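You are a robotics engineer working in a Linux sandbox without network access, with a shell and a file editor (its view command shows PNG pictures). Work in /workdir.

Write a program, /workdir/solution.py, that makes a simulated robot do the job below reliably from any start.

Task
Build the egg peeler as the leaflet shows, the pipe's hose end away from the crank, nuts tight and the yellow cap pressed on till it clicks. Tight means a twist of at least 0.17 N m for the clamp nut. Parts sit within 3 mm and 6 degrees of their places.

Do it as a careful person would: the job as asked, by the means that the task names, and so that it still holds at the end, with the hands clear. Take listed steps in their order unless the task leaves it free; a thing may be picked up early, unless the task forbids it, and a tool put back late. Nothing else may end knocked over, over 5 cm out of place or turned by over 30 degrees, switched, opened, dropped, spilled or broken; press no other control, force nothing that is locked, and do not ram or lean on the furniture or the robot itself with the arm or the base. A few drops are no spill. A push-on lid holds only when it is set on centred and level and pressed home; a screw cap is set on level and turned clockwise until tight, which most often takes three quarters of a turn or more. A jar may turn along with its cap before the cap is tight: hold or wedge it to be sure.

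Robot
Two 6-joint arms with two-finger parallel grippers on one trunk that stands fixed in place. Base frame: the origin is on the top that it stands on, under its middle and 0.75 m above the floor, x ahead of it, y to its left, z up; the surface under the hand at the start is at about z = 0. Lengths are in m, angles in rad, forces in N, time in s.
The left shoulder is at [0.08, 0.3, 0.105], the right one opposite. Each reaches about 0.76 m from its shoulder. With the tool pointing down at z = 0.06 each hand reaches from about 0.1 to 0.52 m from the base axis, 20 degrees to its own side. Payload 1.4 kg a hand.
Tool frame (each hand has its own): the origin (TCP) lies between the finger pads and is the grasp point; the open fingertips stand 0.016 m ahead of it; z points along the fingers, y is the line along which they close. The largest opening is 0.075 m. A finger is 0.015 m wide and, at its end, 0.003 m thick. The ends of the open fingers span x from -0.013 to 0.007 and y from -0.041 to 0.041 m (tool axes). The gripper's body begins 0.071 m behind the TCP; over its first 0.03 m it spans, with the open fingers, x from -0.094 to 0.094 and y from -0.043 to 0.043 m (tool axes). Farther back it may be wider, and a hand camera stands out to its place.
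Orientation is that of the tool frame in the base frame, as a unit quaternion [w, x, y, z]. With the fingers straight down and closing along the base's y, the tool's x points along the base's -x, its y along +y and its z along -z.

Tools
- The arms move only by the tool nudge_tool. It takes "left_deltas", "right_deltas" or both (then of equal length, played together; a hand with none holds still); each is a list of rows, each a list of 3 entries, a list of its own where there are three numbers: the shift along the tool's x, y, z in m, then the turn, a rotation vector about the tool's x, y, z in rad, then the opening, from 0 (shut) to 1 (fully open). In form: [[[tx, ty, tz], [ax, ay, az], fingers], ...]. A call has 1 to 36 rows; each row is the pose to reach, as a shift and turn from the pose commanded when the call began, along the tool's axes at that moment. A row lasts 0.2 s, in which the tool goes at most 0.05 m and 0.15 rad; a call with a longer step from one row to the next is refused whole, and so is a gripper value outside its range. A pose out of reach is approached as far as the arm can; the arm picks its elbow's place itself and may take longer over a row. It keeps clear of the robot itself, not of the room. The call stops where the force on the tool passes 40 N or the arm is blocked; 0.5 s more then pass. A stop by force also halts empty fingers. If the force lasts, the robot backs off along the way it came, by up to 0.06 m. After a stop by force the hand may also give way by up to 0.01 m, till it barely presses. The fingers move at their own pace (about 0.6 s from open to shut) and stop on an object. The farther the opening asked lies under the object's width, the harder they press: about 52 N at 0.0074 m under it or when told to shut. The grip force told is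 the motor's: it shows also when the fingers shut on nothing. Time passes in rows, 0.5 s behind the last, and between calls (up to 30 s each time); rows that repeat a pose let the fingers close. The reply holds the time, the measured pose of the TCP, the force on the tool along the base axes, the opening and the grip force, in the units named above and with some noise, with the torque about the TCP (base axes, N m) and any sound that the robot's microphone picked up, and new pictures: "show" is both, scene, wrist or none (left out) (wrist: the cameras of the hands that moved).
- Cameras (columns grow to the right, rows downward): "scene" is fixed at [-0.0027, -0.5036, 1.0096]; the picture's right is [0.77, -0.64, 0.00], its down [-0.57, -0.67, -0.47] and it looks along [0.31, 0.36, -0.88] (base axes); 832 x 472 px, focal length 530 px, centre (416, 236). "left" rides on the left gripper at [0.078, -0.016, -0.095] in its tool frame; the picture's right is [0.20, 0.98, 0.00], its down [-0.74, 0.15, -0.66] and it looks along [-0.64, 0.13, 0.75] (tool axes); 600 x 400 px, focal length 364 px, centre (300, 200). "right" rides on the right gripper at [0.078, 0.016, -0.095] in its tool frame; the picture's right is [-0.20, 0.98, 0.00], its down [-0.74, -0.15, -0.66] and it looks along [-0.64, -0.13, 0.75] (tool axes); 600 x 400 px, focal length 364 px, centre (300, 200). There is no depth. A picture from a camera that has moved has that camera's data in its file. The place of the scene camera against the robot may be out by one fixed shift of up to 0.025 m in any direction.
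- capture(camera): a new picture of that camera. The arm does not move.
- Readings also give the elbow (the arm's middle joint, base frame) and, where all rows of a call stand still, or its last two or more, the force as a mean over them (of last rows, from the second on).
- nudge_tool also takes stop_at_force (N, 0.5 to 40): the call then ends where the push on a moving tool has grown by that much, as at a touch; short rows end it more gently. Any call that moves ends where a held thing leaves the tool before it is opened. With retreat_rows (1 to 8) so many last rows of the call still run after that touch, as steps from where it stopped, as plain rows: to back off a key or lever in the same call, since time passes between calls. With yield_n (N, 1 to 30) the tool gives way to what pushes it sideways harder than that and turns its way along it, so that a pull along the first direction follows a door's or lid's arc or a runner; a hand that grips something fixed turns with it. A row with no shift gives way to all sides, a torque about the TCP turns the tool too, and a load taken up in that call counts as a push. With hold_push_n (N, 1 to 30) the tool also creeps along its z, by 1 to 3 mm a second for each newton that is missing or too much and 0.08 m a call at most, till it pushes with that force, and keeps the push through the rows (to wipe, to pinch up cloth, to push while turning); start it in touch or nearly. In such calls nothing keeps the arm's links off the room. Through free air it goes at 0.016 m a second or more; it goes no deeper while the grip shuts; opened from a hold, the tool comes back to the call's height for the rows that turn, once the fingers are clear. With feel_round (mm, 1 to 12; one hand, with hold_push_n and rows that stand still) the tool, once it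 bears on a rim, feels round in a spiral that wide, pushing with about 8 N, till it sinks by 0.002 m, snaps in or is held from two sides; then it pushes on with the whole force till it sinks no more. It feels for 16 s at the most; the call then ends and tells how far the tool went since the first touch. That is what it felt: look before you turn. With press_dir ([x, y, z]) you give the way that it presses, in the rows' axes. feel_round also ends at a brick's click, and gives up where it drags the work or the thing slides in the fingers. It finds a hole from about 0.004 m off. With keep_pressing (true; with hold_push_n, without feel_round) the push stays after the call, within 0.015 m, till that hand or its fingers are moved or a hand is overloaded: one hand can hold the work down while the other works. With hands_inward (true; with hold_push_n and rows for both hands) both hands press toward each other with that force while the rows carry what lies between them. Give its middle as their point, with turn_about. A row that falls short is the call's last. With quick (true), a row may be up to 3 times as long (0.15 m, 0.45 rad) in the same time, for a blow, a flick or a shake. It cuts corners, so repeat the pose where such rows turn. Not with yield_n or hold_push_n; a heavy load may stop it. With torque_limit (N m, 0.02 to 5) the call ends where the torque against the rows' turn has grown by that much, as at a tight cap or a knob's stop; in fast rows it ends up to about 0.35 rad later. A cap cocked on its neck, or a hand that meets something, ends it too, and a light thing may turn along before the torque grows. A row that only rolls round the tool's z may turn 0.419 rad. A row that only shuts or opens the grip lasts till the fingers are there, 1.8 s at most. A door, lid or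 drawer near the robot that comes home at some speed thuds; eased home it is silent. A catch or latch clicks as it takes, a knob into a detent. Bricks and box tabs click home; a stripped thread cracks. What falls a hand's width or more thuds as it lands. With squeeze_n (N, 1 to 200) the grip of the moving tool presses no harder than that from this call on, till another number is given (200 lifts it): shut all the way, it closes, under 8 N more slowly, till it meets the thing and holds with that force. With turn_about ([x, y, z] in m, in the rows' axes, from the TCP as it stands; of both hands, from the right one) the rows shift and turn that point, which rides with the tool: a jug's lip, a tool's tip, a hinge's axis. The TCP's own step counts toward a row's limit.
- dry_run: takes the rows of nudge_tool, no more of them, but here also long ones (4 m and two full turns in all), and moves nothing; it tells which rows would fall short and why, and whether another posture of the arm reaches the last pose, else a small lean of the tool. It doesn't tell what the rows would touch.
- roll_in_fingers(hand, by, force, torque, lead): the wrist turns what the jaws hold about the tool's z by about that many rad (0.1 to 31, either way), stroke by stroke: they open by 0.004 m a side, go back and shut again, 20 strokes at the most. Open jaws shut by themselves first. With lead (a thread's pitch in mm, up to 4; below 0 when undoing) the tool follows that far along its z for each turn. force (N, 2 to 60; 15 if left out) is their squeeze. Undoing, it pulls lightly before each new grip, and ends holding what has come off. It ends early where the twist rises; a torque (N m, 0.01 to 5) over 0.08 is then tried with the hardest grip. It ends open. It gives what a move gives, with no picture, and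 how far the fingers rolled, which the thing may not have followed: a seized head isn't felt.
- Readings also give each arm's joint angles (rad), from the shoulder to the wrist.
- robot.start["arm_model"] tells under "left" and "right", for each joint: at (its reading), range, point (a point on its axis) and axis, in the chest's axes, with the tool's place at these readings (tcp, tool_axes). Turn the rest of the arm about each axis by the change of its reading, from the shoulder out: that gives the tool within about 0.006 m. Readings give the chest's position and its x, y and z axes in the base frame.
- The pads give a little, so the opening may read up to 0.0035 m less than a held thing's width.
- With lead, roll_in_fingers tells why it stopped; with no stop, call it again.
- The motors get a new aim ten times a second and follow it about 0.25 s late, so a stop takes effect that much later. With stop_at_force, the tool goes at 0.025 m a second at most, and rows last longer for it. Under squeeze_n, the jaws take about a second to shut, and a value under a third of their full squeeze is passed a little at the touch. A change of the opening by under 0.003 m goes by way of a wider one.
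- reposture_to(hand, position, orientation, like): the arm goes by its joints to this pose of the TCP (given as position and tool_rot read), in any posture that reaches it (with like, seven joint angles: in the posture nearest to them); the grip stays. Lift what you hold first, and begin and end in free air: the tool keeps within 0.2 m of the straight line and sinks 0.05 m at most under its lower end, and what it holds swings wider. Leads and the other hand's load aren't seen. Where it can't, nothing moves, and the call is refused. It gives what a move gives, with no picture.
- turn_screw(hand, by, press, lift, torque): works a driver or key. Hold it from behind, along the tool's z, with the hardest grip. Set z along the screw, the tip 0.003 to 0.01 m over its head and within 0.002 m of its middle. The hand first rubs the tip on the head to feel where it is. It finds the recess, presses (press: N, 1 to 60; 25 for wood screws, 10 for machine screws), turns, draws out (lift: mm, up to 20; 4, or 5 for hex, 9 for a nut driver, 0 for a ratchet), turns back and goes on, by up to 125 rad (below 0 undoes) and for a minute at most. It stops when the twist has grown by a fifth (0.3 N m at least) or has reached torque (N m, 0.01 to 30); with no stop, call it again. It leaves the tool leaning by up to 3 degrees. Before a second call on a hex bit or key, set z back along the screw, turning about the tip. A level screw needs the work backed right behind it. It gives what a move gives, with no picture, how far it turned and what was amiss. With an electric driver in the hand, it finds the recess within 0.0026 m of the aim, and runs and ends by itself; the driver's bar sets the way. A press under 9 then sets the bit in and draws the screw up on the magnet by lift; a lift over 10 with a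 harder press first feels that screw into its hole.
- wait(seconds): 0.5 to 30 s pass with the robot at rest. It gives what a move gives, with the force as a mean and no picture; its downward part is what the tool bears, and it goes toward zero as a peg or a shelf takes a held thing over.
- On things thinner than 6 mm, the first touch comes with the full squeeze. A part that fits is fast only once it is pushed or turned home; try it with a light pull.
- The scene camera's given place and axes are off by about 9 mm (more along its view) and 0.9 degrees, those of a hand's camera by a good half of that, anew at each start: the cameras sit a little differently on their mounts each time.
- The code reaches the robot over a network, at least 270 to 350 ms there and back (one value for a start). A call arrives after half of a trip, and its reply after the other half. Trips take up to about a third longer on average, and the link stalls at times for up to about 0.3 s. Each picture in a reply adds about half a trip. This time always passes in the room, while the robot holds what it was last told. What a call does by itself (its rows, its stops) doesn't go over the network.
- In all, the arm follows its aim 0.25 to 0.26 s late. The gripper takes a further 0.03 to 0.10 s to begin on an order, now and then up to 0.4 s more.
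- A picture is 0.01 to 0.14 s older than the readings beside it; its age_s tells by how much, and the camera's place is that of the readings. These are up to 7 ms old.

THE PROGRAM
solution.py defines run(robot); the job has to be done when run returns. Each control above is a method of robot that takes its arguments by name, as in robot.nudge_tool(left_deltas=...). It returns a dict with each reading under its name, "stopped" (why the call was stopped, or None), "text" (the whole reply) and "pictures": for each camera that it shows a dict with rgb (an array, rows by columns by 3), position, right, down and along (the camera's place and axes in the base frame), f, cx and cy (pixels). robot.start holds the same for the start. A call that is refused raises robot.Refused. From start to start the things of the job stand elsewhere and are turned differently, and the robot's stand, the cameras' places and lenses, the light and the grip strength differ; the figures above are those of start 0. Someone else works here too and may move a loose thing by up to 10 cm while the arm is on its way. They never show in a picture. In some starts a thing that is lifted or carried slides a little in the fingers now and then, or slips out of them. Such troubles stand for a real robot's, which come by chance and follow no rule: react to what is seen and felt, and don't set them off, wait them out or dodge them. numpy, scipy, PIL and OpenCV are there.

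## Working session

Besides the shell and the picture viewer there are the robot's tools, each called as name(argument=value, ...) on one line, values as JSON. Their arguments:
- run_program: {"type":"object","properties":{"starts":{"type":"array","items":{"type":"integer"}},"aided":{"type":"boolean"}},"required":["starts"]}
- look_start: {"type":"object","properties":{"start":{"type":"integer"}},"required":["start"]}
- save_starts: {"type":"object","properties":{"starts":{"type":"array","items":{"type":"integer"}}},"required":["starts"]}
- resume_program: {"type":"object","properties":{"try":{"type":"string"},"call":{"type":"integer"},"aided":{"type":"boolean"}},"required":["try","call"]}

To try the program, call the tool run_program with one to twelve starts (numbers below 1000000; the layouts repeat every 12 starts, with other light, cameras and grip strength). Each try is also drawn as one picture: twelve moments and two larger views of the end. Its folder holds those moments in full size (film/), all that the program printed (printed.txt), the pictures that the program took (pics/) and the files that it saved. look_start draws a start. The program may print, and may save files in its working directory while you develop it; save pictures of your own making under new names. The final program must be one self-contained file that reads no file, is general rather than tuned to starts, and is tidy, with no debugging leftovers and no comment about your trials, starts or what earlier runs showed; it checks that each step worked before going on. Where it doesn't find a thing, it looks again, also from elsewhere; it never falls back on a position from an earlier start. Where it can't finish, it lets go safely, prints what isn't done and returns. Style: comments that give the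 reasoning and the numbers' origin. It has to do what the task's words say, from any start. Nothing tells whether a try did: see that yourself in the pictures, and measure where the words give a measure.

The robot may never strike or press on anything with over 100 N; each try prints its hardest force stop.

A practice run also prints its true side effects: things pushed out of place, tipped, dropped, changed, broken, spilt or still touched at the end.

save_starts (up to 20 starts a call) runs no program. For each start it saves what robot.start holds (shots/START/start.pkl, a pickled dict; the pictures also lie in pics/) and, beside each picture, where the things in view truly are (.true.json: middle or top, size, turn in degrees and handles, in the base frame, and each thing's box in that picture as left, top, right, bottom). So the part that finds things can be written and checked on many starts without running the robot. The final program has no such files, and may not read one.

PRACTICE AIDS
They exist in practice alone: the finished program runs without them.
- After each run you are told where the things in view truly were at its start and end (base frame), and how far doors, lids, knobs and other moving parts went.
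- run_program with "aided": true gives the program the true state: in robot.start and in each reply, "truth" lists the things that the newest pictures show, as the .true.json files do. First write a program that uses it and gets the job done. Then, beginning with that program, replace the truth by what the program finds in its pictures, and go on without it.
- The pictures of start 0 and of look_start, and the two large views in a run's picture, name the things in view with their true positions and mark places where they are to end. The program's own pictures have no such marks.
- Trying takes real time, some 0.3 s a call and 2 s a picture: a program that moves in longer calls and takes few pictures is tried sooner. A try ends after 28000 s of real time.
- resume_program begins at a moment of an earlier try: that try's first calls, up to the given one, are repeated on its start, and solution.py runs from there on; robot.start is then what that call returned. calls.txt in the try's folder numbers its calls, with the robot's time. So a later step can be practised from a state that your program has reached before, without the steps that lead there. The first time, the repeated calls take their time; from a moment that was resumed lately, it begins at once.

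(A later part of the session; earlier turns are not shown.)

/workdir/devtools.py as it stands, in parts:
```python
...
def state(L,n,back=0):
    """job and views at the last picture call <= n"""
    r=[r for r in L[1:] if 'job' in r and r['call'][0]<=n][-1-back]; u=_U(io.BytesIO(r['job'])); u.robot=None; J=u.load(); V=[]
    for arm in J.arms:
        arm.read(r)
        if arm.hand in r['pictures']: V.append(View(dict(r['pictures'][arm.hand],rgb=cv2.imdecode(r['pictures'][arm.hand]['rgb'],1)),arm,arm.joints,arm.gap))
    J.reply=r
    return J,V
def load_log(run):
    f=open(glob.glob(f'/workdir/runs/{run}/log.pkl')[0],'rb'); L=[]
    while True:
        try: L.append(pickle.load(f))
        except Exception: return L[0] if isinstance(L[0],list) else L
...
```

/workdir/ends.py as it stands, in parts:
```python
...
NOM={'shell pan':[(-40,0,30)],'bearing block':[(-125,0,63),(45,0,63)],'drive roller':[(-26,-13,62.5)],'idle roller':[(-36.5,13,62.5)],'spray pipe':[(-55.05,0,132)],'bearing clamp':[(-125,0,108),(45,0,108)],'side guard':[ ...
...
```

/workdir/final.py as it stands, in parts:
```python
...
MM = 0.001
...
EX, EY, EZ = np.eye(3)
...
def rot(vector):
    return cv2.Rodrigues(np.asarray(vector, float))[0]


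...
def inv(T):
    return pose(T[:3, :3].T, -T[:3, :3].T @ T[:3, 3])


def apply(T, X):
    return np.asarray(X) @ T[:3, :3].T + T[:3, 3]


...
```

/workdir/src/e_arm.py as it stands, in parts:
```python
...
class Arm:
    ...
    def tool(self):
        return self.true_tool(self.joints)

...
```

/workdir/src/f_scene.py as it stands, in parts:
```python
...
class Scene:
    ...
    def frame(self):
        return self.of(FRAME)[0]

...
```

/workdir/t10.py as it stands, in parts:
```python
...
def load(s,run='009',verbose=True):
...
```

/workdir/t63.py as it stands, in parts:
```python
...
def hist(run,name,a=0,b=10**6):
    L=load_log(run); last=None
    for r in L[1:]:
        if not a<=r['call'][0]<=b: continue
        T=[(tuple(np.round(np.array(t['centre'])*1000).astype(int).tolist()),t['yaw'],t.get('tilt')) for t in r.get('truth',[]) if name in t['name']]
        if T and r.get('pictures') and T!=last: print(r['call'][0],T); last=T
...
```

```bash
cd /workdir; cat devtools.py; for d in runs/034_* runs/035_*; do echo == $d; grep -n "seated drive\|seated idle\|seated spray\|seated shell" $d/printed.txt | cut -c1-200; done
```

```text
from lib import *
OFF={'drive roller':14,'idle roller':3.5,'spray pipe':-15.7}
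def true_centre(th):
    k=th.kind; c={'bearing clamp':(0,0,12),'crank wheel':(0,0,10)}.get(k.name,(OFF.get(k.name,0),0,0)); return apply(th.pose,np.array(c)*MM)
def report(sc,TR):
    used=set(); out=[]
    for th in sc.things:
        if th.kind not in PARTS: out.append(f'{th.kind.name[:4]}{th.belief:.2f}@{th.place[0]*1000:.0f},{th.place[1]*1000:.0f},{heading(th.pose[:,0])/DEG:.0f}'); continue
        c=true_centre(th); C=[(np.linalg.norm(c-t['centre']),i) for i,t in enumerate(TR) if t['name']==th.kind.name]
        d,i=min(C) if C else (9,-1); nm=th.kind.name.split()[-1][:4]
        if d<0.02: used.add(i); out.append(f'{nm}{th.belief:.2f}'+(f'({d*1000:.0f})' if d>0.004 else ''))
        else: out.append(f'!!{nm}{th.belief:.2f}@{c[0]*1000:.0f},{c[1]*1000:.0f},{c[2]*1000:.0f}')
    print('  ',' '.join(out)); print('   MISSED',[(t['name'],t['centre']) for i,t in enumerate(TR) if i not in used and t['name'] in KINDS and 'frame' not in t['name']],'lack',[k.name for k in sc.missing(PARTS)])
class Spy:
    """wraps the robot: keeps replies"""
    def __init__(s,r): s._r=r; s.start=r.start; s.Refused=r.Refused; s.log=[r.start]; s.n=0
    def __getattr__(s,n):
        f=getattr(s._r,n)
        def g(**kw):
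            r=f(**kw); s.n+=n!='dry_run'; r['call']=(s.n,n,{k:v for k,v in kw.items() if 'deltas' not in k}); s.log.append(r); return r
        return g
import io
class _P(pickle.Pickler):
    def persistent_id(s,o):
        if isinstance(o,Kind): return ('k',o.name)
        if isinstance(o,Shape):
            for k in KINDS.values():
                if k.shape is o: return ('s',k.name)
            for h,x in FITTED_TRAYS.items():
                if x is o: return ('t',h)
        if isinstance(o,(Spy,Fake)): return ('r',0)
        if isinstance(o,(View,Overhead,Relief)): return ('n',0)
class _U(pickle.Unpickler):
    def persistent_load(s,p): return {'k':lambda:KINDS[p[1]],'s':lambda:KINDS[p[1]].shape,'t':lambda:FITTED_TRAYS[p[1]],'r':lambda:s.robot,'n':lambda:None}[p[0]]()
def save_job(J,f):
    with open(f,'wb') as o: _P(o).dump(J)
def open_job(f,robot):
    with open(f,'rb') as o: u=_U(o); u.robot=robot; J=u.load()
    for a in J.arms: a.__dict__.setdefault('setbacks',[]); a.__dict__.setdefault('width',0.)
    for p in J.viewpoints.values(): p.__dict__.setdefault('freshness',np.ones(len(p.postures)))
    return J
def views_of(L,J):
    V=[]
    for r in L[1:]:
        for arm in J.arms:
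            if arm.hand in r.get('pictures',{}): arm.read(r); V.append(View(r['pictures'][arm.hand],arm,arm.joints,arm.gap)); V[-1].n=r['call'][0]
    return V
import traceback
def short_trace(e):
    fr=traceback.extract_tb(e.__traceback__); print('EXC',repr(e)[:300],' < '.join(f'{f.name}:{f.lineno}' for f in fr[::-1][:5]),'|',fr[-1].line)
def resumed(robot,f,n):
    robot=Spy(robot); robot.n=n; J=open_job('/workdir/runs/'+f,robot); return robot,J
def mark(J,name=None):
    save_job(J,f'job{J.robot.n}.pkl'); print('MARK',J.robot.n,name or '')
def last_truth(robot,name):
    for r in robot.log[::-1]:
        T=[t for t in r.get('truth',[]) if name in t['name']]
        if T: return [(t['centre'],t['yaw'],t.get('tilt')) for t in T]
def dump(robot): pickle.dump(robot.log,open('log.pkl','wb'))
import lib, copy as _copy
class Spy2(Spy):
    """also snapshots the job at every picture, keeps pictures as JPEG, logs notes to a file"""
    job=None
    def __getattr__(s,n):
        f=getattr(s._r,n)
        def g(**kw):
            r=f(**kw); s.n+=n!='dry_run'; q=dict(r); q['call']=(s.n,n,{k:(v if 'deltas' not in k else (len(v),v[-1])) for k,v in kw.items()}); s.t=r.get('t',getattr(s,'t',0))
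            if r.get('pictures'):
                q['pictures']={h:dict(p,rgb=cv2.imencode('.jpg',p['rgb'],[cv2.IMWRITE_JPEG_QUALITY,96,cv2.IMWRITE_JPEG_SAMPLING_FACTOR,cv2.IMWRITE_JPEG_SAMPLING_FACTOR_444])[1]) for h,p in r['pictures'].items()}
                J=_copy.copy(s.job); J.viewpoints={}; J.pictures=None; J.sightings=[]; b=io.BytesIO(); _P(b).dump(J); q['job']=b.getvalue()
            if r.get('heard') or (r.get('stopped') and 'torque' not in r['stopped'] and 'amount asked' not in r['stopped']): lib.note('   !',r.get('heard') or '',(r.get('stopped') or '')[:150])
            q['aims']={a.hand:a.aim for a in s.job.arms}; q['rows']={k:v for k,v in kw.items() if 'deltas' in k}; s.write(q); s.last=r; return r
        return g
    def write(s,q):
        with open('log.pkl','ab') as f: pickle.dump(q,f)
ALLSTEPS=[st for steps in STAGES for st in steps]
_pid=_P.persistent_id; _pl=_U.persistent_load
_P.persistent_id=lambda s,o: ('st',ALLSTEPS.index(o)) if isinstance(o,Step) else _pid(s,o)
_U.persistent_load=lambda s,p: ALLSTEPS[p[1]] if p[0]=='st' else _pl(s,p)
def state(L,n,back=0):
    """job and views at the last picture call <= n"""
    r=[r for r in L[1:] if 'job' in r and r['call'][0]<=n][-1-back]; u=_U(io.BytesIO(r['job'])); u.robot=None; J=u.load(); V=[]
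    for arm in J.arms:
        arm.read(r)
        if arm.hand in r['pictures']: V.append(View(dict(r['pictures'][arm.hand],rgb=cv2.imdecode(r['pictures'][arm.hand]['rgb'],1)),arm,arm.joints,arm.gap))
    J.reply=r
    return J,V
def load_log(run):
    f=open(glob.glob(f'/workdir/runs/{run}/log.pkl')[0],'rb'); L=[]
    while True:
        try: L.append(pickle.load(f))
        except Exception: return L[0] if isinstance(L[0],list) else L
def drive(robot,quick=0,stages=None,final=True,then=None):
    spy=Spy2(robot); out=open('notes.txt','w',buffering=1); brief=[]; lib.QUICK=quick
    def note_(*a):
        s=' '.join((f'{x:.2f}' if isinstance(x,(float,np.floating)) else '['+' '.join(f'{y:.1f}' for y in x)+']' if isinstance(x,np.ndarray) else str(x)) for x in a)
        out.write(f'{spy.n} {spy.__dict__.get("t",0):.0f} {s}\n')
        if a[0]=='TROUBLE': brief.append(f'{spy.n}:{str(a[1])[:70]}')
    lib.note=note_; t0=time.time()
    J=spy.job=Job(spy); spy.write({k:v for k,v in robot.start.items() if k!='pictures'})
    try:
        J.survey(); note_('SURVEYED',[(t.kind.name.split()[-1],int(t.place[0]*1000),int(t.place[1]*1000),round(t.belief,2)) for t in J.scene.things],'lack',[k.name for k in J.scene.missing(PARTS)])
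        for i,steps in enumerate(STAGES):
        if then: then(J)
    except Exception as e:
        short_trace(e); out.write(traceback.format_exc())
    try:
        J.stand_clear()
        if final:
            for k in range(2): J.look_at(around(apply(J.scene.frame.pose,FRAME.shape.body),0.02),J.arms)
            J.park(J.arms)
    except Exception as e: short_trace(e)
    print('done',len(J.done),'calls',spy.n,'t',spy.t,'real',int(time.time()-t0),'|',' | '.join(brief)[:600])
== runs/034_start12
== runs/034_start14
== runs/034_start27
== runs/034_start32
== runs/035_start13
== runs/035_start18
== runs/035_start19
== runs/035_start21
```

```bash
cd /workdir; cat > t120.py <<'E'
# lengthwise true offsets of long parts through time, from aided logs
from devtools import *
import ends
for run in sys.argv[1:]:
    L=load_log(run); fr=None; hist={n:[] for n in ('drive roller','idle roller','spray pipe','shell pan')}; blocks=[]
    for r in L[1:]:
        T=r.get('truth',[])
        if not r.get('pictures'): continue
        f=[t for t in T if t['name']=='peeler frame']
        if f: fr=f[0]
        if fr is None: continue
        a=np.radians(fr['yaw']); R=rot(EZ*a); o=np.r_[fr['centre'][:2],0]*1000
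        for t in T:
            if t['name'] in hist:
                d=(np.array(t['centre'])*1000-o)@R-ends.NOM[t['name']][0]
                if np.linalg.norm(d[:2])<8 and d[2]<26:
                    e=(round(float(d[0]),1),int(round(d[2])))
                    if not hist[t['name']] or abs(hist[t['name']][-1][1][0]-e[0])>0.3 or hist[t['name']][-1][1][1]!=e[1]: hist[t['name']].append((r['call'][0],e))
    print('==',run)
    for n,h in hist.items(): print('  ',n,' '.join(f'{c}:{x}/{z}' for c,(x,z) in h))
    for l in open(glob.glob(f'runs/{run}/notes.txt')[0]):
        if 'seated drive' in l or 'seated idle' in l or 'seated spray' in l: print('     ',l.strip())
E
python t120.py 034_start12 034_start14 034_start27 034_start32 035_start13 035_start18 035_start19 035_start21 2>&1 | cut -c1-230
```

```text
== 034_start12
   drive roller 190:-0.1/22 199:-0.1/0 431:-1.1/0 461:-0.1/0 647:-1.0/0
   idle roller 226:1.5/20 229:0.5/10 235:1.5/0
   spray pipe 987:-0.1/19 996:-0.0/0
   shell pan 67:-0.0/1 73:-0.0/0
      205 546  seated drive roller 0.69 0.84 [0.4 -0.4 1.2 0.0 0.4 -0.5]
      235 617  seated idle roller 0.71 0.79 [-1.0 0.5 1.2 0.1 1.0 -0.4]
      1002 2549  seated spray pipe 0.68 0.95 [0.3 -0.1 -0.5 0.0 0.4 -0.0]
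== 034_start14
   drive roller 182:2.1/22 190:2.0/0
   idle roller 219:-1.4/26 223:-0.3/12 229:-0.1/0
   spray pipe 815:1.5/20 822:0.3/0
   shell pan 90:-1.4/0 447:-2.4/0 530:-1.4/0 557:-2.4/0
      196 488  seated drive roller 0.78 0.70 [0.7 -2.3 0.2 -0.1 0.0 0.4]
      229 551  seated idle roller 0.72 0.58 [-0.1 0.4 -0.0 0.1 -0.0 -0.0]
      828 2210  seated spray pipe 0.65 0.96 [0.1 -0.1 -0.1 -0.6 0.1 -0.1]
== 034_start27
   drive roller 232:-2.0/24 239:-2.0/0 457:-0.9/0 808:-1.9/0
   idle roller 271:-0.6/22 275:0.4/12 283:0.3/0 505:1.3/0 534:0.3/0
   spray pipe 1074:2.0/17 1081:1.9/0
   shell pan 89:-0.1/0 457:1.0/0 808:-0.0/0
      245 700  seated drive roller 0.73 0.85 [0.9 -1.2 -0.5 -0.4 -0.0 -0.5]
      283 791  seated idle roller 0.90 0.71 [0.7 0.4 0.2 -0.0 -0.0 -0.1]
      1087 2824  seated spray pipe 0.72 0.94 [1.0 1.4 -0.2 0.4 0.0 0.7]
== 034_start32
   drive roller 194:-1.2/22 201:-0.2/0
   idle roller 228:-1.3/24 230:-0.3/21 234:0.7/13 240:0.7/0
   spray pipe 860:-1.0/17 867:-1.0/0
   shell pan 94:-0.0/1 100:-0.0/0
      207 530  seated drive roller 0.77 0.74 [-0.4 0.3 -0.1 -0.1 -0.0 -0.2]
      240 601  seated idle roller 0.78 0.57 [0.1 -0.9 0.2 0.1 0.0 -0.4]
      873 2315  seated spray pipe 0.73 0.88 [-1.5 1.2 0.4 -0.1 -0.0 0.0]
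== 035_start13
   drive roller 188:-2.0/24 195:0.0/0
   idle roller 222:-2.5/20 230:-0.5/12 236:-1.5/0
   spray pipe 848:-2.0/18 854:-2.0/0 860:-1.0/0
   shell pan 93:0.0/1 99:0.0/0
      201 569  seated drive roller 0.78 0.73 [0.5 -0.2 0.0 0.1 -0.0 -0.1]
      236 650  seated idle roller 0.69 0.51 [0.9 0.8 0.2 0.6 -0.0 0.1]
      860 2403  seated spray pipe 0.68 0.92 [0.1 1.3 -0.3 -0.3 0.0 -0.5]
== 035_start18
   drive roller 212:-2.4/18 223:-2.4/0 368:-1.7/0
   idle roller 249:-0.2/20 251:-0.2/22 254:-0.8/12 261:-1.4/0 368:-0.7/0
   spray pipe 894:0.1/20 900:-1.2/0
   shell pan 93:1.4/0 368:2.2/0
      229 639  seated drive roller 0.70 0.80 [-1.1 -1.6 0.3 -0.4 0.6 -0.3]
      261 717  seated idle roller 0.85 0.74 [-0.1 -1.3 0.6 0.2 -0.2 0.2]
      906 2408  seated spray pipe 0.62 0.97 [-1.0 -0.5 -0.0 -0.4 0.5 -0.0]
== 035_start19
   drive roller 192:-0.2/21 198:-1.2/0 204:-2.1/0
   idle roller 225:0.5/22 227:0.4/21 231:-0.5/10 237:-0.5/0
   spray pipe 946:-0.1/19 953:-0.0/0
   shell pan 83:-0.2/0 89:-1.2/0 396:-0.2/0 512:-1.2/0 596:-0.2/0 676:-1.2/0 862:-0.2/0 930:-1.2/0
      204 596  seated drive roller 0.80 0.57 [2.2 -2.4 -0.2 0.0 -0.5 0.1]
      237 669  seated idle roller 0.65 0.59 [0.5 0.1 -0.5 0.1 -0.9 0.0]
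      959 2571  seated spray pipe 0.57 0.78 [0.1 -0.3 -0.3 -0.0 0.0 0.0]
== 035_start21
   drive roller 164:-1.2/20 170:-1.2/1 176:-1.2/0 413:-0.2/0 566:0.8/0 645:0.0/0
   idle roller 197:-2.3/23 202:-1.2/10 208:-1.3/0 413:-0.3/0
   spray pipe 861:0.0/21 870:0.0/0
   shell pan 68:1.0/1 74:1.0/0 413:2.0/0
      176 479  seated drive roller 0.58 0.66 [1.1 1.1 2.1 1.3 0.0 -1.3]
      208 551  seated idle roller 0.69 0.57 [-0.6 0.8 0.3 0.5 0.0 0.1]
      876 2363  seated spray pipe 0.65 0.95 [-0.1 0.4 -0.6 -0.5 -0.0 -0.5]
```

```bash
cd /workdir; for d in runs/03[0-5]_*; do echo "== $d $(tail -1 $d/printed.txt | cut -c1-400)"; done; grep -l "slipped out" runs/*/notes.txt | head -30; grep -h "thud" runs/*/notes.txt | wc -l
```

```text
== runs/030_start0 38 41 44 47 50 
== runs/031_start10 done 0 calls 60 t 228.8 real 209 | 
== runs/031_start16 done 0 calls 103 t 337.5 real 288 | 
== runs/031_start28 done 0 calls 110 t 373.8 real 308 | 52:the fingers missed the clamp nut | 58:no hand can take the clamp nut | 75:no hand can take the clamp nut
== runs/031_start4 done 0 calls 102 t 340.4 real 309 | 
== runs/032_start28 done 17 calls 846 t 2158.5 real 1765 | 71:the shell pan has moved | 79:the shell pan is not where it was
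== runs/032_start3 done 10 calls 1100 t 2847.3 real 2592 | 297:the hand does not get where it should | 375:the hand does not get where it should | 384:no hand can take the bearing clamp | 443:the hand does not get where it should | 462:the bearing clamp has moved | 480:the bearing clamp has moved | 493:the bearing clamp is not where it was | 522:the bearing clamp is not where it was | 565:the bearing clamp is not wh
== runs/032_start5 done 17 calls 811 t 1973.8 real 1602 | 57:the fingers missed the shell pan | 65:a move was cut short: out of reach | 87:the fingers missed the shell pan | 307:the hand does not get where it should
== runs/032_start8 done 0 calls 623 t 1802.1 real 1394 | 112:the shell pan is not down on its seat | 154:the shell pan is not down on its seat | 194:the shell pan is not down on its seat | 233:the shell pan is not down on its seat | 291:the shell pan is not down on its seat | 363:the shell pan is not down on its seat | 402:the shell pan is not down on its seat | 442:the shell pan is not down on its seat | 459:the sh
== runs/033_start15 done 10 calls 1094 t 3194.2 real 2919 | 105:the bearing block has moved | 460:the hand does not get where it should | 716:the clamp nut is not where it was | 749:the clamp nut is not where it was | 767:the clamp nut is not where it was | 796:the hand does not get where it should | 803:the clamp nut is not where it was | 886:the frame is not where it was | 901:the frame is not where it was | 916:th
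== runs/033_start20 done 10 calls 887 t 2872.8 real 2444 | 184:the frame is not where it was | 221:the frame is not where it was | 608:the clamp nut has slipped out | 631:a move was cut short: out of reach | 641:a move was cut short: out of reach | 663:the fingers missed the clamp nut | 671:no hand can take the clamp nut | 690:no hand can take the clamp nut | 703:no hand can take the clamp nut | 718:a move was cut sh
== runs/033_start22 done 17 calls 843 t 2275.2 real 2259 | 
== runs/033_start23 done 17 calls 989 t 2649.3 real 2640 | 231:the hand does not get where it should | 269:the bearing clamp is not where it was | 895:the spindle cap is not where it was
== runs/034_start12 done 17 calls 1010 t 2587.4 real 2361 | 28:no hand can take the shell pan | 297:the hand does not get where it should | 528:the clamp nut has moved | 544:the hand does not get where it should
== runs/034_start14 done 17 calls 835 t 2240.6 real 1968 | 
== runs/034_start27 done 17 calls 1096 t 2862.2 real 2523 | 105:the bearing block is not where it was
== runs/034_start32 done 17 calls 881 t 2342.4 real 2064 | 
== runs/035_start13 done 17 calls 869 t 2444.3 real 2030 | 278:the bearing clamp is not where it was
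== runs/035_start18 done 17 calls 913 t 2436.2 real 2042 | 
== runs/035_start19 done 17 calls 966 t 2598.2 real 2231 | 41:no hand can take the shell pan | 865:the crank wheel is not down on its seat
== runs/035_start21 done 17 calls 884 t 2397.0 real 2086 | 264:the hand does not get where it should | 319:the fingers missed the clamp nut | 326:the clamp nut is not where it was
runs/032_start8/notes.txt
runs/033_start20/notes.txt
1
```

```bash
cd /workdir; cat src/f_scene.py; sed -n 1,188p src/g_reach.py
```

```text
# ---------------------------------------------------------------- what lies where

def laid_flat(T):
    return shift(*T[:2, 3]) @ turn(EZ, heading(T[:, 0]))


class Thing:
    """Something on the table. A part that has been fitted has a `seat`: its pose on the frame."""

    def __init__(self, kind, T, belief=0.0):
        self.kind, self.shape, self.pose, self.belief = kind, kind.shape, T, belief
        self.seat = None
        self.held = False

    @property
    def place(self):
        return self.pose[:3, 3]

    def overlaps(self, other):
        if np.linalg.norm(self.place - other.place) > self.kind.radius + other.kind.radius:
            return False
        return any(np.mean(a.shape.depth(apply(inv(a.pose) @ b.pose, b.shape.body)) > -2.5 * MM) > 0.45
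                   for a, b in ((self, other), (other, self)))


# The robot's own fixed parts: the camera mast and the column of each arm.
MAST = Shape([post(0, 0, 56, (0, 60)), post(0, 0, 36, (60, 900))])
ARM_FOOT = Shape([post(0, 0, 42, (0, 70))])
ROBOT_PARTS = [(MAST, np.eye(4))] + [(ARM_FOOT, shift(*BASE[hand])) for hand in HANDS]


class Relief:
    """The height of the table and all that stands on it, in cells of 1 mm. What is clear of it
    can be reached from straight above."""

    LOW, SIZE = np.array([-0.3, -0.9]), (1200, 1800)

    def __init__(self, bodies):
        self.height = np.zeros(self.SIZE, np.float32)
        for shape, T in bodies:
            for solid in shape.solids:
                self._add(solid, T)
        self._widened = {0: self.height}

    def _add(self, solid, T):
        corners = (apply(T, solid.corners)[:, :2] - self.LOW) / MM
        low = np.clip(np.ceil(corners.min(0)).astype(int), 0, self.SIZE)
        high = np.clip(np.floor(corners.max(0)).astype(int) + 1, 0, self.SIZE)
        x, y = (np.float32(self.LOW[k] + MM * np.arange(low[k], high[k])) for k in (0, 1))
        top = np.full((len(x), len(y)), 9, np.float32)
        bottom = -top
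        for nx, ny, nz, d in np.float32(solid.planes @ inv(T)):
            level = -(nx * x[:, None] + (ny * y + d)) / (nz if abs(nz) > 1e-5 else np.float32(1e-5))
            if nz >= -1e-5:
                np.minimum(top, level, out=top)
            else:
                np.maximum(bottom, level, out=bottom)
        window = self.height[low[0]:high[0], low[1]:high[1]]
        np.maximum(window, np.where(top >= bottom, top, 0), out=window)

    def under(self, X, widen=0):
        """The greatest height within `widen` mm of each point."""
        if widen not in self._widened:
            self._widened[widen] = cv2.dilate(self.height, np.ones((2 * widen + 1,) * 2, np.uint8))
        i, j = (np.clip((X[..., k] - self.LOW[k]) / MM + 0.5, 0, self.SIZE[k] - 1).astype(np.int32)
                for k in (0, 1))
        return self._widened[widen][i, j]

    def clearance(self, X, widen=0):
        return (X[..., 2] - self.under(X, widen)).min(-1)


PLATES = {TRAY: 8 * MM, FRAME: PLATE_TOP * MM}  # the heights at which other things lie on these


class Scene:
    """All that has been found, and the means to find the rest in pictures."""

    def __init__(self):
        self.things = []
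        self.mirages = []  # things once believed in, that a closer look did not bear out

    def of(self, kind):
        return [thing for thing in self.things if thing.kind is kind]

    @property
    def frame(self):
        return self.of(FRAME)[0]

    def missing(self, kinds):
        return [kind for kind in kinds if len(self.of(kind)) < kind.count]

    @property
    def fitted(self):
        return [thing for thing in self.things if thing.seat is not None]

    def loose(self, kind):
        return [thing for thing in self.of(kind) if thing.seat is None]

    def assembly(self):
        return Group([(FRAME.shape, np.eye(4))] + [(thing.shape, thing.seat) for thing in self.fitted])

    def move_frame(self, T):
        self.frame.pose = T
        for thing in self.fitted:
            thing.pose = T @ thing.seat

    def bodies(self, without=()):
        return (ROBOT_PARTS + [(WALL, leaflet.pose) for leaflet in self.of(LEAFLET)]
                + [(thing.shape, thing.pose) for thing in self.things if thing not in without and not thing.held])

    def hiders(self, view, T, radius, without=()):
        """The bodies that may stand between the camera and something at T."""
        sight = T[:3, 3] - view.eye
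        kept = []
        for shape, where in self.bodies(without):
            to = apply(where, shape.corners.mean(0)) - view.eye
            off = to - sight * np.clip(to @ sight / (sight @ sight), 0, 1)
            if np.linalg.norm(off) < radius + shape.radius and shape is not WALL:
                kept.append((shape, where))
        return kept

    def under(self, place):
        """The tray or the frame whose plate lies under a place, if any does."""
        for kind, top in PLATES.items():
            for thing in self.of(kind):
                if kind.shape.depth(apply(inv(thing.pose), [[*place[:2], thing.place[2] + top - MM]]))[0] > 0:
                    return thing
        return None

    def ground(self, place):
        support = self.under(place)
        return PLATES[support.kind] if support else 0.0

    def at_rest(self, kind, T):
        """How a part comes to rest that is let go on the ground at T, flat or leaning a little."""
        rest = kind.rest_like(T)
        up = rest[2, :3] if kind.spin is None or abs(rest[2, :3] @ kind.spin) > 0.9 else T[2, :3]
        up = up * np.sign(up @ T[2, :3])
        return pose(swing(T[:3, :3] @ up, EZ) @ T[:3, :3], (*T[:2, 3], self.ground(T[:2, 3]) + rest[2, 3]))

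    def first_fit(self, view, kind, T):
        """Bring a rough find down to its ground and fit it; parts also lean on edges and pegs."""
        if kind in PARTS:
            T = view.at_height(T, T[2, 3] + self.ground(T[:2, 3]))
            hiders = self.hiders(view, T, kind.radius, self.of(TRAY))
            return rate(view, kind, T, hiders, (3, 2, 1.3, 0.8), leeway(8, 3, 12, 10))
        return rate(view, kind, T, ROBOT_PARTS, (8, 5, 3, 1.5, 0.8), leeway(25, 1, 0.3, 8))

    def weigh(self, kind, T, views):
        """A thing at about T as all views together show it, with how well they bear it out."""
        total, information, pull = 0, leeway(20, 5, 15, 15), np.zeros(6)
        weight = 0.35 if kind.radius < 0.03 else 0.1  # a small shape fits by chance more easily
        body = apply(T, kind.shape.body)
        worths = [view.shows(body).mean() ** 2 * min(1, (0.4 / np.linalg.norm(T[:3, 3] - view.eye)) ** 3)
                  for view in views]
        for k in np.argsort(worths)[::-1][:min(5, np.count_nonzero(worths))]:
            view = views[k]
            hiders = self.hiders(view, T, kind.radius, self.of(TRAY)) if kind in PARTS else ROBOT_PARTS
            match = rate(view, kind, T, hiders, (4, 2.2, 1.2, 0.8), leeway(4, 3, 5, 4))
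            worth = match.share ** 2 * min(1, (0.4 / np.linalg.norm(T[:3, 3] - view.eye)) ** 3)
            total, weight = total + worth * match.score, weight + worth
            if match.score > 0.4:
                known = np.linalg.inv(np.linalg.inv(match.certainty + leeway(40, 40, 60, 60)) + view.errors(T))
                information, pull = information + known, pull + known @ gap_between(match.pose, T)
        T = nudged(T, np.linalg.solve(information, pull))
        return Thing(kind, T if kind in PARTS else laid_flat(T), total / weight)

    def refit(self, view, thing, reach, prior):
        """A known thing as one picture shows it, up to `reach` from where it was."""
        hiders = self.hiders(view, thing.pose, thing.kind.radius, [thing] + self.of(TRAY))
        starts = thing.pose, view.at_height(slid(view, thing.shape, thing.pose, reach, hiders), thing.place[2])
        return max((rate(view, thing.kind, T, hiders, (6, 4, 2.5, 1.5, 0.8), prior) for T in starts),
                   key=lambda match: match.score)

    def reconsider(self, thing, views):
        """The best that new views make of a known part. A long one fits nearly as well when it is
        shifted along itself, and a small round one when it is tipped, so these are tried too."""
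        kind, others = thing.kind, copy.copy(self)
        others.things = [other for other in self.things if other is not thing]

        def best(guesses):
            found = [others.weigh(kind, T, views) for T in guesses]
            return max(found, key=lambda new: new.belief + 0.015 * (new is found[0]) - (not others.has_room(new)))

        T = best([thing.pose] + [self.refit(view, thing, 0.03, leeway(6, 1, 4, 8)).pose for view in views]).pose
        guesses = [T @ shift(x * MM) for x in (-13, -6, 6, 13)] * bool(kind.long)
        if kind.radius < 0.03:
            tips = [(0, 0), *itertools.product(np.arange(0, 360, 45) * DEG, (35 * DEG, 90 * DEG))]
            guesses = [shift(*T[:3, 3]) @ turn(EZ, angle) @ turn(EY, tip) for angle, tip in tips]
        found = best([T] + guesses)
        level = pose(self.at_rest(kind, found.pose)[:3, :3], found.place)
        if kind.apart(level, found.pose) < 2 * MM:  # no more than pictures err by
            found.pose = level
        return found

    def follow_trays(self, views):
        """A tray that has been pushed is moved in the scene too, with what lies on it."""
        for tray in self.of(TRAY):
            match = max((self.first_fit(view, TRAY, tray.pose) for view in views),
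                        key=lambda match: match.score * match.share)
            if match.share < 0.3 or TRAY.apart(match.pose, tray.pose) < 5 * MM:
                continue
            moved = self.weigh(TRAY, match.pose, views)
            note("  tray", moved.belief, gap_between(moved.pose, tray.pose) * U)
            if moved.belief > 0.48 and TRAY.apart(moved.pose, tray.pose) > 6 * MM:
                push = moved.pose @ inv(tray.pose)
                for thing in [thing for thing in self.things if self.under(thing.place) is tray]:
                    thing.pose = push @ thing.pose

    def is_unexplained(self, view, kind, T):
        """Whether a picture shows other than known things where it has a rough find."""
        hiders = self.hiders(view, T, kind.radius, self.of(TRAY))
        return view.shows(apply(T, kind.shape.body), hiders).mean() > 0.35

    def candidates(self, kind, rest, views, overheads):
        rough = sorted(((score, T, overhead.view) for overhead in overheads
                        for score, T in overhead.search(kind, rest) if score > 0.28), key=lambda entry: -entry[0])
        rough = ((T, view) for _, T, view in rough if self.is_unexplained(view, kind, T))
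        tried, found = [], []
        for T, view in itertools.islice(rough, 10 + 8 * kind.count):
            if any(kind.apart(T, other) < 9 * MM for other in tried):
                continue
            match = self.first_fit(view, kind, T)
            if match.score > 0.33 and self.has_room(Thing(kind, match.pose)):
                found.append(self.weigh(kind, match.pose, views))
                tried += [T, found[-1].pose] * bool(match.score > 0.6)
        if kind is LEAFLET and found:  # its long edges fit as well when it is taken too far to one side
            T = max(found, key=lambda thing: thing.belief).pose
            found += [self.weigh(kind, T @ shift(y=y), views) for y in np.arange(-0.3, 0.31, 0.02)]
        return found

    def cradled(self, kind, views):
        places = [tray.pose @ shift(*np.array(place) * MM) @ turn(EZ, side * np.pi / 2)
                  for tray in self.of(TRAY) for place in CRADLED.get(kind, ()) for side in BOTH]
        return [self.weigh(kind, T, views) for T in places]

    def doubts(self, thing):
        return sum(other.kind is thing.kind and thing.overlaps(other) for other in self.mirages)

    def admit(self, found, least):
        for thing in sorted(found, key=lambda thing: -thing.belief):
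            if thing.belief > least + 0.13 * self.doubts(thing) and self.missing([thing.kind]) and self.has_room(thing):
                if thing.kind is TRAY:
                    thing.shape = FITTED_TRAYS["left" if thing.place[1] > 0 else "right"]
                self.things.append(thing)

    def find(self, kinds, views, overheads, least):
        """Add what is missing of these kinds and is borne out at least that well. Large things
        come first, so that none of their features is taken for a small thing, and the usual way
        of lying before the others."""
        doubtful = []
        for kind in sorted(self.missing(kinds), key=lambda kind: -kind.radius):
            found = self.cradled(kind, views)
            self.admit(found, max(least, CERTAIN))
            for rest in range(len(kind.rests)):
                if self.missing([kind]):
                    found += self.candidates(kind, rest, views, overheads)
                    self.admit(found, max(least, CERTAIN))
            doubtful += found
        self.admit(doubtful, least)

    def has_room(self, thing):
        if thing.kind in PARTS and any(np.mean(TRAY_RIM.depth(apply(inv(tray.pose) @ thing.pose, thing.shape.body))
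                                               > -2 * MM) > 0.45 for tray in self.of(TRAY)):
            return False
        solid = [other for other in self.things if other.kind is not TRAY or thing.kind is TRAY]
        return not any(thing.overlaps(other) for other in solid if not other.held)


def rate(view, kind, T, hiders, blurs, prior):
    """Fit a model and mark it down for as much of it as has the wrong colour."""
    match = fit(view, kind.shape, T, prior, blurs, hiders)
    body = apply(match.pose, kind.shape.body)
    body = body[view.shows(body, hiders)]
    colour = view.colour_at(body, kind.colour).mean() if len(body) > 2 else 0.5
    return match._replace(score=match.score * (0.4 + 0.6 * ramp(colour, 0, 0.6)))


CERTAIN = 0.56


# ---------------------------------------------------------------- room for the gripper

FULL_GAP = 0.075
PAD_MIDDLE = 2 * MM  # near their tips, the middle of the pads lies so far along the tool's -x


def points_along(lines, step):
    """Points at most `step` apart on lines that are given by their corners, all in mm."""
    legs = [np.array(leg, float) for line in lines for leg in zip(line, line[1:])]
    points = np.vstack([np.linspace(a, b, int(np.linalg.norm(a - b) / step) + 2) for a, b in legs])
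    return np.unique(points, axis=0) * MM


TIP_POINTS = points_along([[FINGER_TIP[k] for k in line] for line in ((4, 0, 1, 5), (6, 2, 3, 7))], 3.5)
# Toward its root a finger flares out along -x in a hollow curve, and thickens to 20 mm.
ROOT_POINTS = points_along([[(-30, 0, -12), (-52, 2, -33), (-72, 3, -44), (-93, 4, -53)],
                            [(-30, 7.4, -12), (-52, 15, -33), (-72, 20, -44), (-93, 24, -53)],
                            [(-58, 10, -36), (-93, 14, -53)], [(-12, 7.4, -12), (-38, 26, -66)],
                            [(6.2, 0, -12), (6.4, 0, -66)], [(6.2, 7.4, -12), (6.4, 30, -66)],
                            [(6.2, 4, -26), (6.4, 10, -66)], [(6.2, 9, -33), (6.4, 20, -66)]], 7)
# The plate that the fingers run on, the wrist behind it, and the camera's box on its bracket for either hand.
BODY_POINTS = np.vstack(
    [MM * np.array([*itertools.product(np.linspace(-92, 4, 7), np.linspace(-42, 42, 6), [-70]),
                    *itertools.product((-84, -44, -10), (-32, 32), (-110, -150, -195)),
                    *itertools.product((10, 28, 46, 64), (-8, 8), [-112])])]
    + [apply(camera_mount(hand), MM * np.array([*itertools.product((-12, 12), (-12, 0, 12), (-4, -28))]))
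       for hand in HANDS])


def placed(tools, points):
    tools = np.float32(tools)
    return np.float32(points) @ np.swapaxes(tools[..., :3, :3], -1, -2) + tools[..., None, :3, 3]


def clearance(relief, tools, gap, widen, load=None):
    """How high the gripper and its load are over all that stands within `widen` mm of them.
    Where its points are sparser, the relief is widened further to close the gaps."""
    found = [relief.clearance(placed(tools, BODY_POINTS), widen + 8)]
    for side in BOTH:
        finger = tools.copy()
        finger[..., :3, 3] += tools[..., :3, 1] * side * np.asarray(gap)[..., None] / 2
        found += [relief.clearance(placed(finger, TIP_POINTS * [1, side, 1]), widen),
                  relief.clearance(placed(finger, ROOT_POINTS * [1, side, 1]), widen + 2)]
    if load is not None:
        found.append(relief.clearance(placed(tools, load), widen + 2))
    return np.min(found, axis=0)


def arm_clearance(relief, hand, q):
    """The same for the wrist's joints and the lower half of the forearm, taken as 5 cm thick all round."""
    _, elbow, pitch, wrist = np.moveaxis(skeleton(hand, q), -2, 0)
    return relief.clearance(np.stack([wrist, pitch, 0.6 * pitch + 0.4 * elbow], -2), 50) - 0.05


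def motor_clearance(relief, hand, q, widen=0):
    """And for the wrist's middle motor, which is 62 mm thick and stands out by 105 mm along its axis."""
    outward = -(turns(2, q[..., 0]) @ turns(1, q[..., 1:4].sum(-1)))[..., None, :3, 0]
    return relief.clearance(skeleton(hand, q)[..., 3:, :] + outward * [[0.06], [0.09]], 34 + widen) - 0.036


def from_rod(X, a, b):
    """The distances of points [..., n, 3] from the line between a and b [..., 3]."""
    X, along = X - np.asarray(a)[..., None, :], np.subtract(b, a)[..., None, :]
    share = np.clip((X * along).sum(-1) / (along ** 2).sum(-1), 0, 1)
    return np.linalg.norm(X - share[..., None] * along, axis=-1)


# The robot keeps its hands off itself by a coarse model of its own. Balls on the left hand (place
# and radius) and rods for the foot plate, the mast and its base (ends and radius), fitted to where
# its dry runs begin to refuse poses, agree with that within 8 mm.
HAND_BALLS = MM * np.array([(x, y * side, z, radius) for side in BOTH for x, y, z, radius
                            in ((-4, 37, 0, 0), (-6, 48, -59, 7), (-65, 35, -64, 20))]
                           + [(81, -19, -111, 7), (-42, 0, -141, 19)])
FIXED_RODS = MM * np.array([(60, 229, 33, 60, 371, 33, 56), (0, 0, -50, 0, 0, 49, 60), (0, 0, 0, 0, 0, 900, 25)])


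def crowding(hand, q):
    """How much nearer than is comfortable (m) the arm is to the robot's other parts and to itself."""
    shoulder, elbow, pitch, wrist = np.moveaxis(skeleton(hand, q), -2, 0)
    X = placed(tool_pose(hand, q), HAND_BALLS[:, :3] * [1, SIDE[hand], 1])
    mirrored = np.stack([X[..., 0], np.abs(X[..., 1]), X[..., 2]], -1)
    gaps = [from_rod(mirrored, rod[:3], rod[3:6]) - rod[6] for rod in FIXED_RODS]
    gaps.append(from_rod(X, shoulder, elbow) - 0.055)  # its own upper arm
    forearm = np.linalg.norm(np.linspace(elbow, pitch, 7)[..., :2], axis=-1).min(0)
    return np.max([(HAND_BALLS[:, 3] + 4 * MM - np.min(gaps, axis=0)).max(-1), 0.075 - forearm,
                   0.095 - np.linalg.norm(wrist[..., :2], axis=-1)], axis=0)


# ---------------------------------------------------------------- grasps

# A pinch is a line through a part on which the pads can close: a point of it (mm), its
# direction, the part's width there, a cost for being off centre or less firm, and how much
# wider than the part the fingers come.
Pinch = namedtuple("Pinch", "centre axis width cost spare")


def pinches(axis, width, centres, cost=0.0, spare=9):
    first = np.array(centres[0])
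    return [Pinch(c, axis, width, cost + 0.025 * np.linalg.norm(c - first), spare) for c in centres]


PINCHES = {
    PAN: pinches(EY, 54, [(x, 0, 5) for x in (0, -14, 14, -28, 28)]),
    BLOCK: pinches(EX, 17.9, [(0, y, z) for y in (0, -6, 6) for z in (4, -4)])
    + pinches(EX, 17.9, [(0, y, 4) for y in (-27, 27)], 1.5) + pinches(EY, 16.6, [(0, 0, 5)], 1.2, 5),
    DRIVE: pinches(EY, 24, [(x, 0, 0) for x in (8, -6, 22, -20, 36)]),
    IDLER: pinches(EY, 24, [(x, 0, 0) for x in (4, -10, 18, -24, 32)]),
    CLAMP: pinches(EX, 7.7, [(0, 0, z) for z in (4, 11, 19)])
    + pinches(EY, 22.6, [(0, 0, z) for z in (4, 16, 26)], 2) + pinches(EZ, 8.3, [(0, 24, -16)], 3)
    + pinches(EX, 17.8, [(0, 30, -13)], 2.5),
    NUT: pinches(EY, 22.8, [(0, 0, 0)]) + pinches(EZ, 14, [(0, 0, 0)], 2),
    GUARD: pinches(EY, 3.8, [(x, 0, 10) for x in (0, -14, 14, -28, 28)])
    + pinches(EZ, 41.6, [(x, 0, 0) for x in (0, 20, 40)], 1),
    SPACER: pinches(EY, 22, [(0, 0, z) for z in (3, 0, 7)]),
    WHEEL: pinches(EY, 23.8, [(0, 0, z) for z in (5, 7, 9)]) + pinches(EZ, 8, [(-30, 0, -6)], 3),
    CAP: pinches(EY, 19.8, [(0, 0, 1)]),
    PIPE: pinches(EY, 12, [(x, 0, 0) for x in (-12, 2, -26, 16, -40)]),
}


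class Grasps:
    """All ways to hold a kind of part: tool poses in its frame, as [grasp, symmetry]. The same
    grasp may be taken under one symmetry and given up under another."""

    TILTS = np.arange(0, 360, 10) * DEG

    def __init__(self, kind):
        found = []
        for pinch in PINCHES[kind]:
            for spin, side in itertools.product(self._spins(kind), BOTH):
                y = side * pinch.axis
                x = across(y)[0]
                fan = spin @ pose(np.c_[x, y, np.cross(x, y)], np.array(pinch.centre) * MM) @ turns(1, self.TILTS)
                for back, cost in ((4, 0), (8, 0.25), (11, 0.8)):  # the tips reach 16 mm less that past the pinch
                    found += [(T, pinch.width * MM, pinch.spare * MM, pinch.cost + cost)
                              for T in fan @ shift(PAD_MIDDLE, 0, -back * MM) if self._fits(kind, T, pinch)]
        tools, self.width, self.spare, self.cost = map(np.array, zip(*found))
        angles = np.arange(0, 360, 15) * DEG
        spins = [np.eye(4)] if kind.spin is None else turns(int(kind.spin.argmax()), angles)
        twins = kind.twins[:1] if kind is NUT else kind.twins  # its thread only takes one way up
        self.symmetries = np.array([spin @ twin for twin in twins for spin in spins])
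        self.tools = self.symmetries @ tools[:, None]

    @staticmethod
    def _spins(kind):
        """The wheel's hub is round, but its handle makes each way of closing on it another grasp."""
        return turns(2, np.arange(0, 180, 15) * DEG) if kind is WHEEL else [np.eye(4)]

    @staticmethod
    def _fits(kind, T, pinch):
        """Whether the gripper misses the part; its fingers have to pass the wheel's handle widely."""
        strays = [(x, y, 0) for x in BOTH for y in (0, 3, 6)] if kind is WHEEL else [(0, 0, 0)]
        offsets = (np.array(strays)[:, None] * [2, 1, 0] + EY * (pinch.width + pinch.spare) / 2) * MM
        finger = np.vstack(np.vstack([TIP_POINTS, ROOT_POINTS[::2]]) + offsets)
        points = np.vstack([finger, finger * [1, -1, 1], BODY_POINTS])
        return kind.shape.depth(apply(T, points)).max() < -1.2 * MM


GRASPS = {kind: Grasps(kind) for kind in PARTS}


def grasp_costs(arm, T, tools, gaps, relief, rise, lenient=False):
    """What it costs this arm to have its tool at T @ tools [grasp, symmetry], opened by gaps
    [grasp]; infinite where the hand has no room, or can't also be `rise` higher. Plans pay
    dearly for using up their margins; with a part in the fingers already, even less will do."""
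    least_room, least_clearance = (0.005, -2.5 * MM) if lenient else (0.025, -1 * MM)
    cost = np.full(tools.shape[:2], np.inf)
    up = T[2, :3] @ tools[..., :3, :3]
    index = np.argwhere((up[..., 2] < 0.1 * lenient - 0.55) & (np.abs(up[..., 1]) < 0.55))
    tools = T @ tools[tuple(index.T)]
    room = np.full(len(tools), np.inf)
    for raised in (shift(z=rise), np.eye(4)):
        q = arm.joints_for(raised @ tools)
        room = np.minimum(np.minimum(room, ease(q)), ease(joint_angles(arm.hand, raised @ tools)) + 0.02)
        index, tools, room, q = (a[room > least_room] for a in (index, tools, room, q))
    gap = gaps[index[:, 0]]
    free = np.minimum(clearance(relief, tools, gap, 0), motor_clearance(relief, arm.hand, q))
    index, tools, room, q, gap, free = (a[free > least_clearance] for a in (index, tools, room, q, gap, free))
    tight = sum(clearance(relief, tools, gap, widen) < above * MM for widen, above in ((2, 2), (5, 3.5)))
    margins = 0.7 * tight + 2.5 * (free < 1.2 * MM) + 2.5 * (free < 0) + 3 * (room < 0.05)
    crowded = np.maximum(crowding(arm.hand, q) + 0.008, 0)
    margins += 2 * (crowding(arm.hand, arm.joints_for(shift(z=0.025) @ tools)) > -4 * MM)  # on the way down
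    cost[tuple(index.T)] = (margins + 10 * np.maximum(0.2 - room, 0) + 2 * (1 + tools[:, 2, 2])
                            + 6 * tools[:, 2, 1] ** 2 + np.where(crowded < 0.024, 250 * crowded, np.inf)
                            + 100 * np.clip(-arm_clearance(relief, arm.hand, q), 0, 0.03) + arm.reluctance(tools))
    return cost
```

```bash
cd /workdir; cat > t121.py <<'E'
# believed against true lengthwise offsets of the rollers, at each picture while held near the seat
from devtools import *
import ends
for run in sys.argv[1:]:
    L=load_log(run); fr=None; out=[]
    for r in L[1:]:
        T=r.get('truth',[])
        if not r.get('pictures'): continue
        f=[t for t in T if t['name']=='peeler frame']
        if f: fr=f[0]
        if fr is None or r['call'][0]>330: continue
        a=np.radians(fr['yaw']); R=rot(EZ*a); o=np.r_[fr['centre'][:2],0]*1000
        for t in T:
            if 'roller' in t['name']:
                d=(np.array(t['centre'])*1000-o)@R-ends.NOM[t['name']][0]
                if np.linalg.norm(d[:2])<8 and d[2]<30:
                    J,V=state(L,r['call'][0]); arm=V[0].arm
                    if arm.load and arm.load.kind.name==t['name']:
                        b=apply(inv(J.scene.frame.pose),(arm.tool@arm.hold)[:3,3])/MM
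                        out.append(f"{t['name'][0]}{r['call'][0]} z{d[2]:.0f} bel {b[0]+40:.1f} true {d[0]:.1f}")
    print(run,' | '.join(out))
E
python t121.py 034_start12 034_start14 034_start27 034_start32 035_start13 035_start18 035_start19 035_start21 033_start22 033_start23 032_start28 032_start5 2>&1 | cut -c1-260
```

```text
034_start12 d190 z22 bel -0.8 true -0.1 | d191 z22 bel 0.1 true -0.1 | d199 z0 bel 0.8 true -0.1 | i226 z20 bel 0.4 true 1.5 | i229 z10 bel 0.4 true 0.5
034_start14 d182 z22 bel 0.6 true 2.1 | d190 z0 bel 1.8 true 2.0 | i219 z26 bel -1.0 true -1.4 | i223 z12 bel -0.4 true -0.3
034_start27 d232 z24 bel -1.4 true -2.0 | d239 z0 bel -1.4 true -2.0 | i268 z26 bel -0.0 true -0.7 | i271 z22 bel 0.0 true -0.6 | i275 z12 bel 0.7 true 0.4
034_start32 d194 z22 bel -0.9 true -1.2 | d201 z0 bel -0.5 true -0.2 | i228 z24 bel -1.0 true -1.3 | i230 z21 bel -0.6 true -0.3 | i234 z13 bel 0.2 true 0.7
Traceback (most recent call last):
  File "/workdir/t121.py", line 15, in <module>
    d=(np.array(t['centre'])*1000-o)@R-ends.NOM[t['name']][0]
                                       ~~~~~~~~^^^^^^^^^^^
KeyError: 'roller board'
```

```bash
cd /workdir; sed -i "s/if 'roller' in t\['name'\]:/if t['name'] in ('drive roller','idle roller'):/" t121.py; python t121.py 035_start13 035_start18 035_start19 035_start21 033_start22 033_start23 033_start15 033_start20 032_start28 032_start5 032_start3 2>&1 | cut -c1-260
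```

```text
035_start13 d188 z24 bel -1.4 true -2.0 | d195 z0 bel 0.3 true 0.0 | i222 z20 bel -0.7 true -2.5 | i230 z12 bel -0.4 true -0.5
035_start18 d212 z18 bel -0.1 true -2.4 | d223 z0 bel -1.4 true -2.4 | i249 z20 bel -0.5 true -0.2 | i251 z22 bel 0.0 true -0.2 | i254 z12 bel 0.3 true -0.8
035_start19 d192 z21 bel -0.5 true -0.2 | d198 z0 bel -1.1 true -1.2 | i225 z22 bel -0.3 true 0.5 | i227 z21 bel -0.2 true 0.4 | i231 z10 bel -1.1 true -0.5
035_start21 d164 z20 bel -0.9 true -1.2 | d170 z1 bel -0.1 true -1.2 | i197 z23 bel -1.8 true -2.3 | i202 z10 bel -0.7 true -1.2
033_start22 d161 z24 bel -0.5 true -0.4 | d163 z22 bel -0.2 true -0.3 | d169 z2 bel -0.4 true -0.3 | i195 z22 bel -0.2 true 0.9 | i200 z11 bel -0.1 true 0.8
033_start23 d166 z24 bel 0.1 true -0.3 | d173 z0 bel 0.1 true -0.5 | i197 z24 bel 1.4 true 2.3 | i199 z22 bel 0.0 true 1.2 | i204 z14 bel -0.5 true 0.2
033_start15 d222 z20 bel -0.6 true -0.9 | d228 z0 bel -0.2 true -0.9 | i254 z22 bel 1.0 true -0.6 | i258 z10 bel 0.8 true -0.6
033_start20 d148 z23 bel -0.1 true 1.8 | d150 z20 bel 0.3 true 1.8 | d156 z1 bel 1.4 true 2.8 | i184 z24 bel -0.4 true 2.8 | i221 z22 bel -0.1 true 1.7 | i269 z23 bel -0.1 true 2.7 | i274 z11 bel 0.0 true 2.7
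032_start28 d250 z20 bel 0.3 true 1.3 | d260 z0 bel 0.8 true 1.3 | i285 z24 bel 0.1 true 2.6 | i289 z12 bel 0.3 true 3.0
032_start5 d243 z22 bel -0.4 true 0.0 | d250 z2 bel -0.4 true -1.0 | i278 z24 bel -1.1 true -1.5 | i284 z10 bel -0.9 true -0.5
032_start3 d231 z24 bel -1.1 true 0.1 | d233 z22 bel 0.1 true 0.0 | d239 z2 bel 0.3 true 2.1 | i268 z24 bel 1.5 true 2.4 | i273 z10 bel 1.4 true 2.4
```

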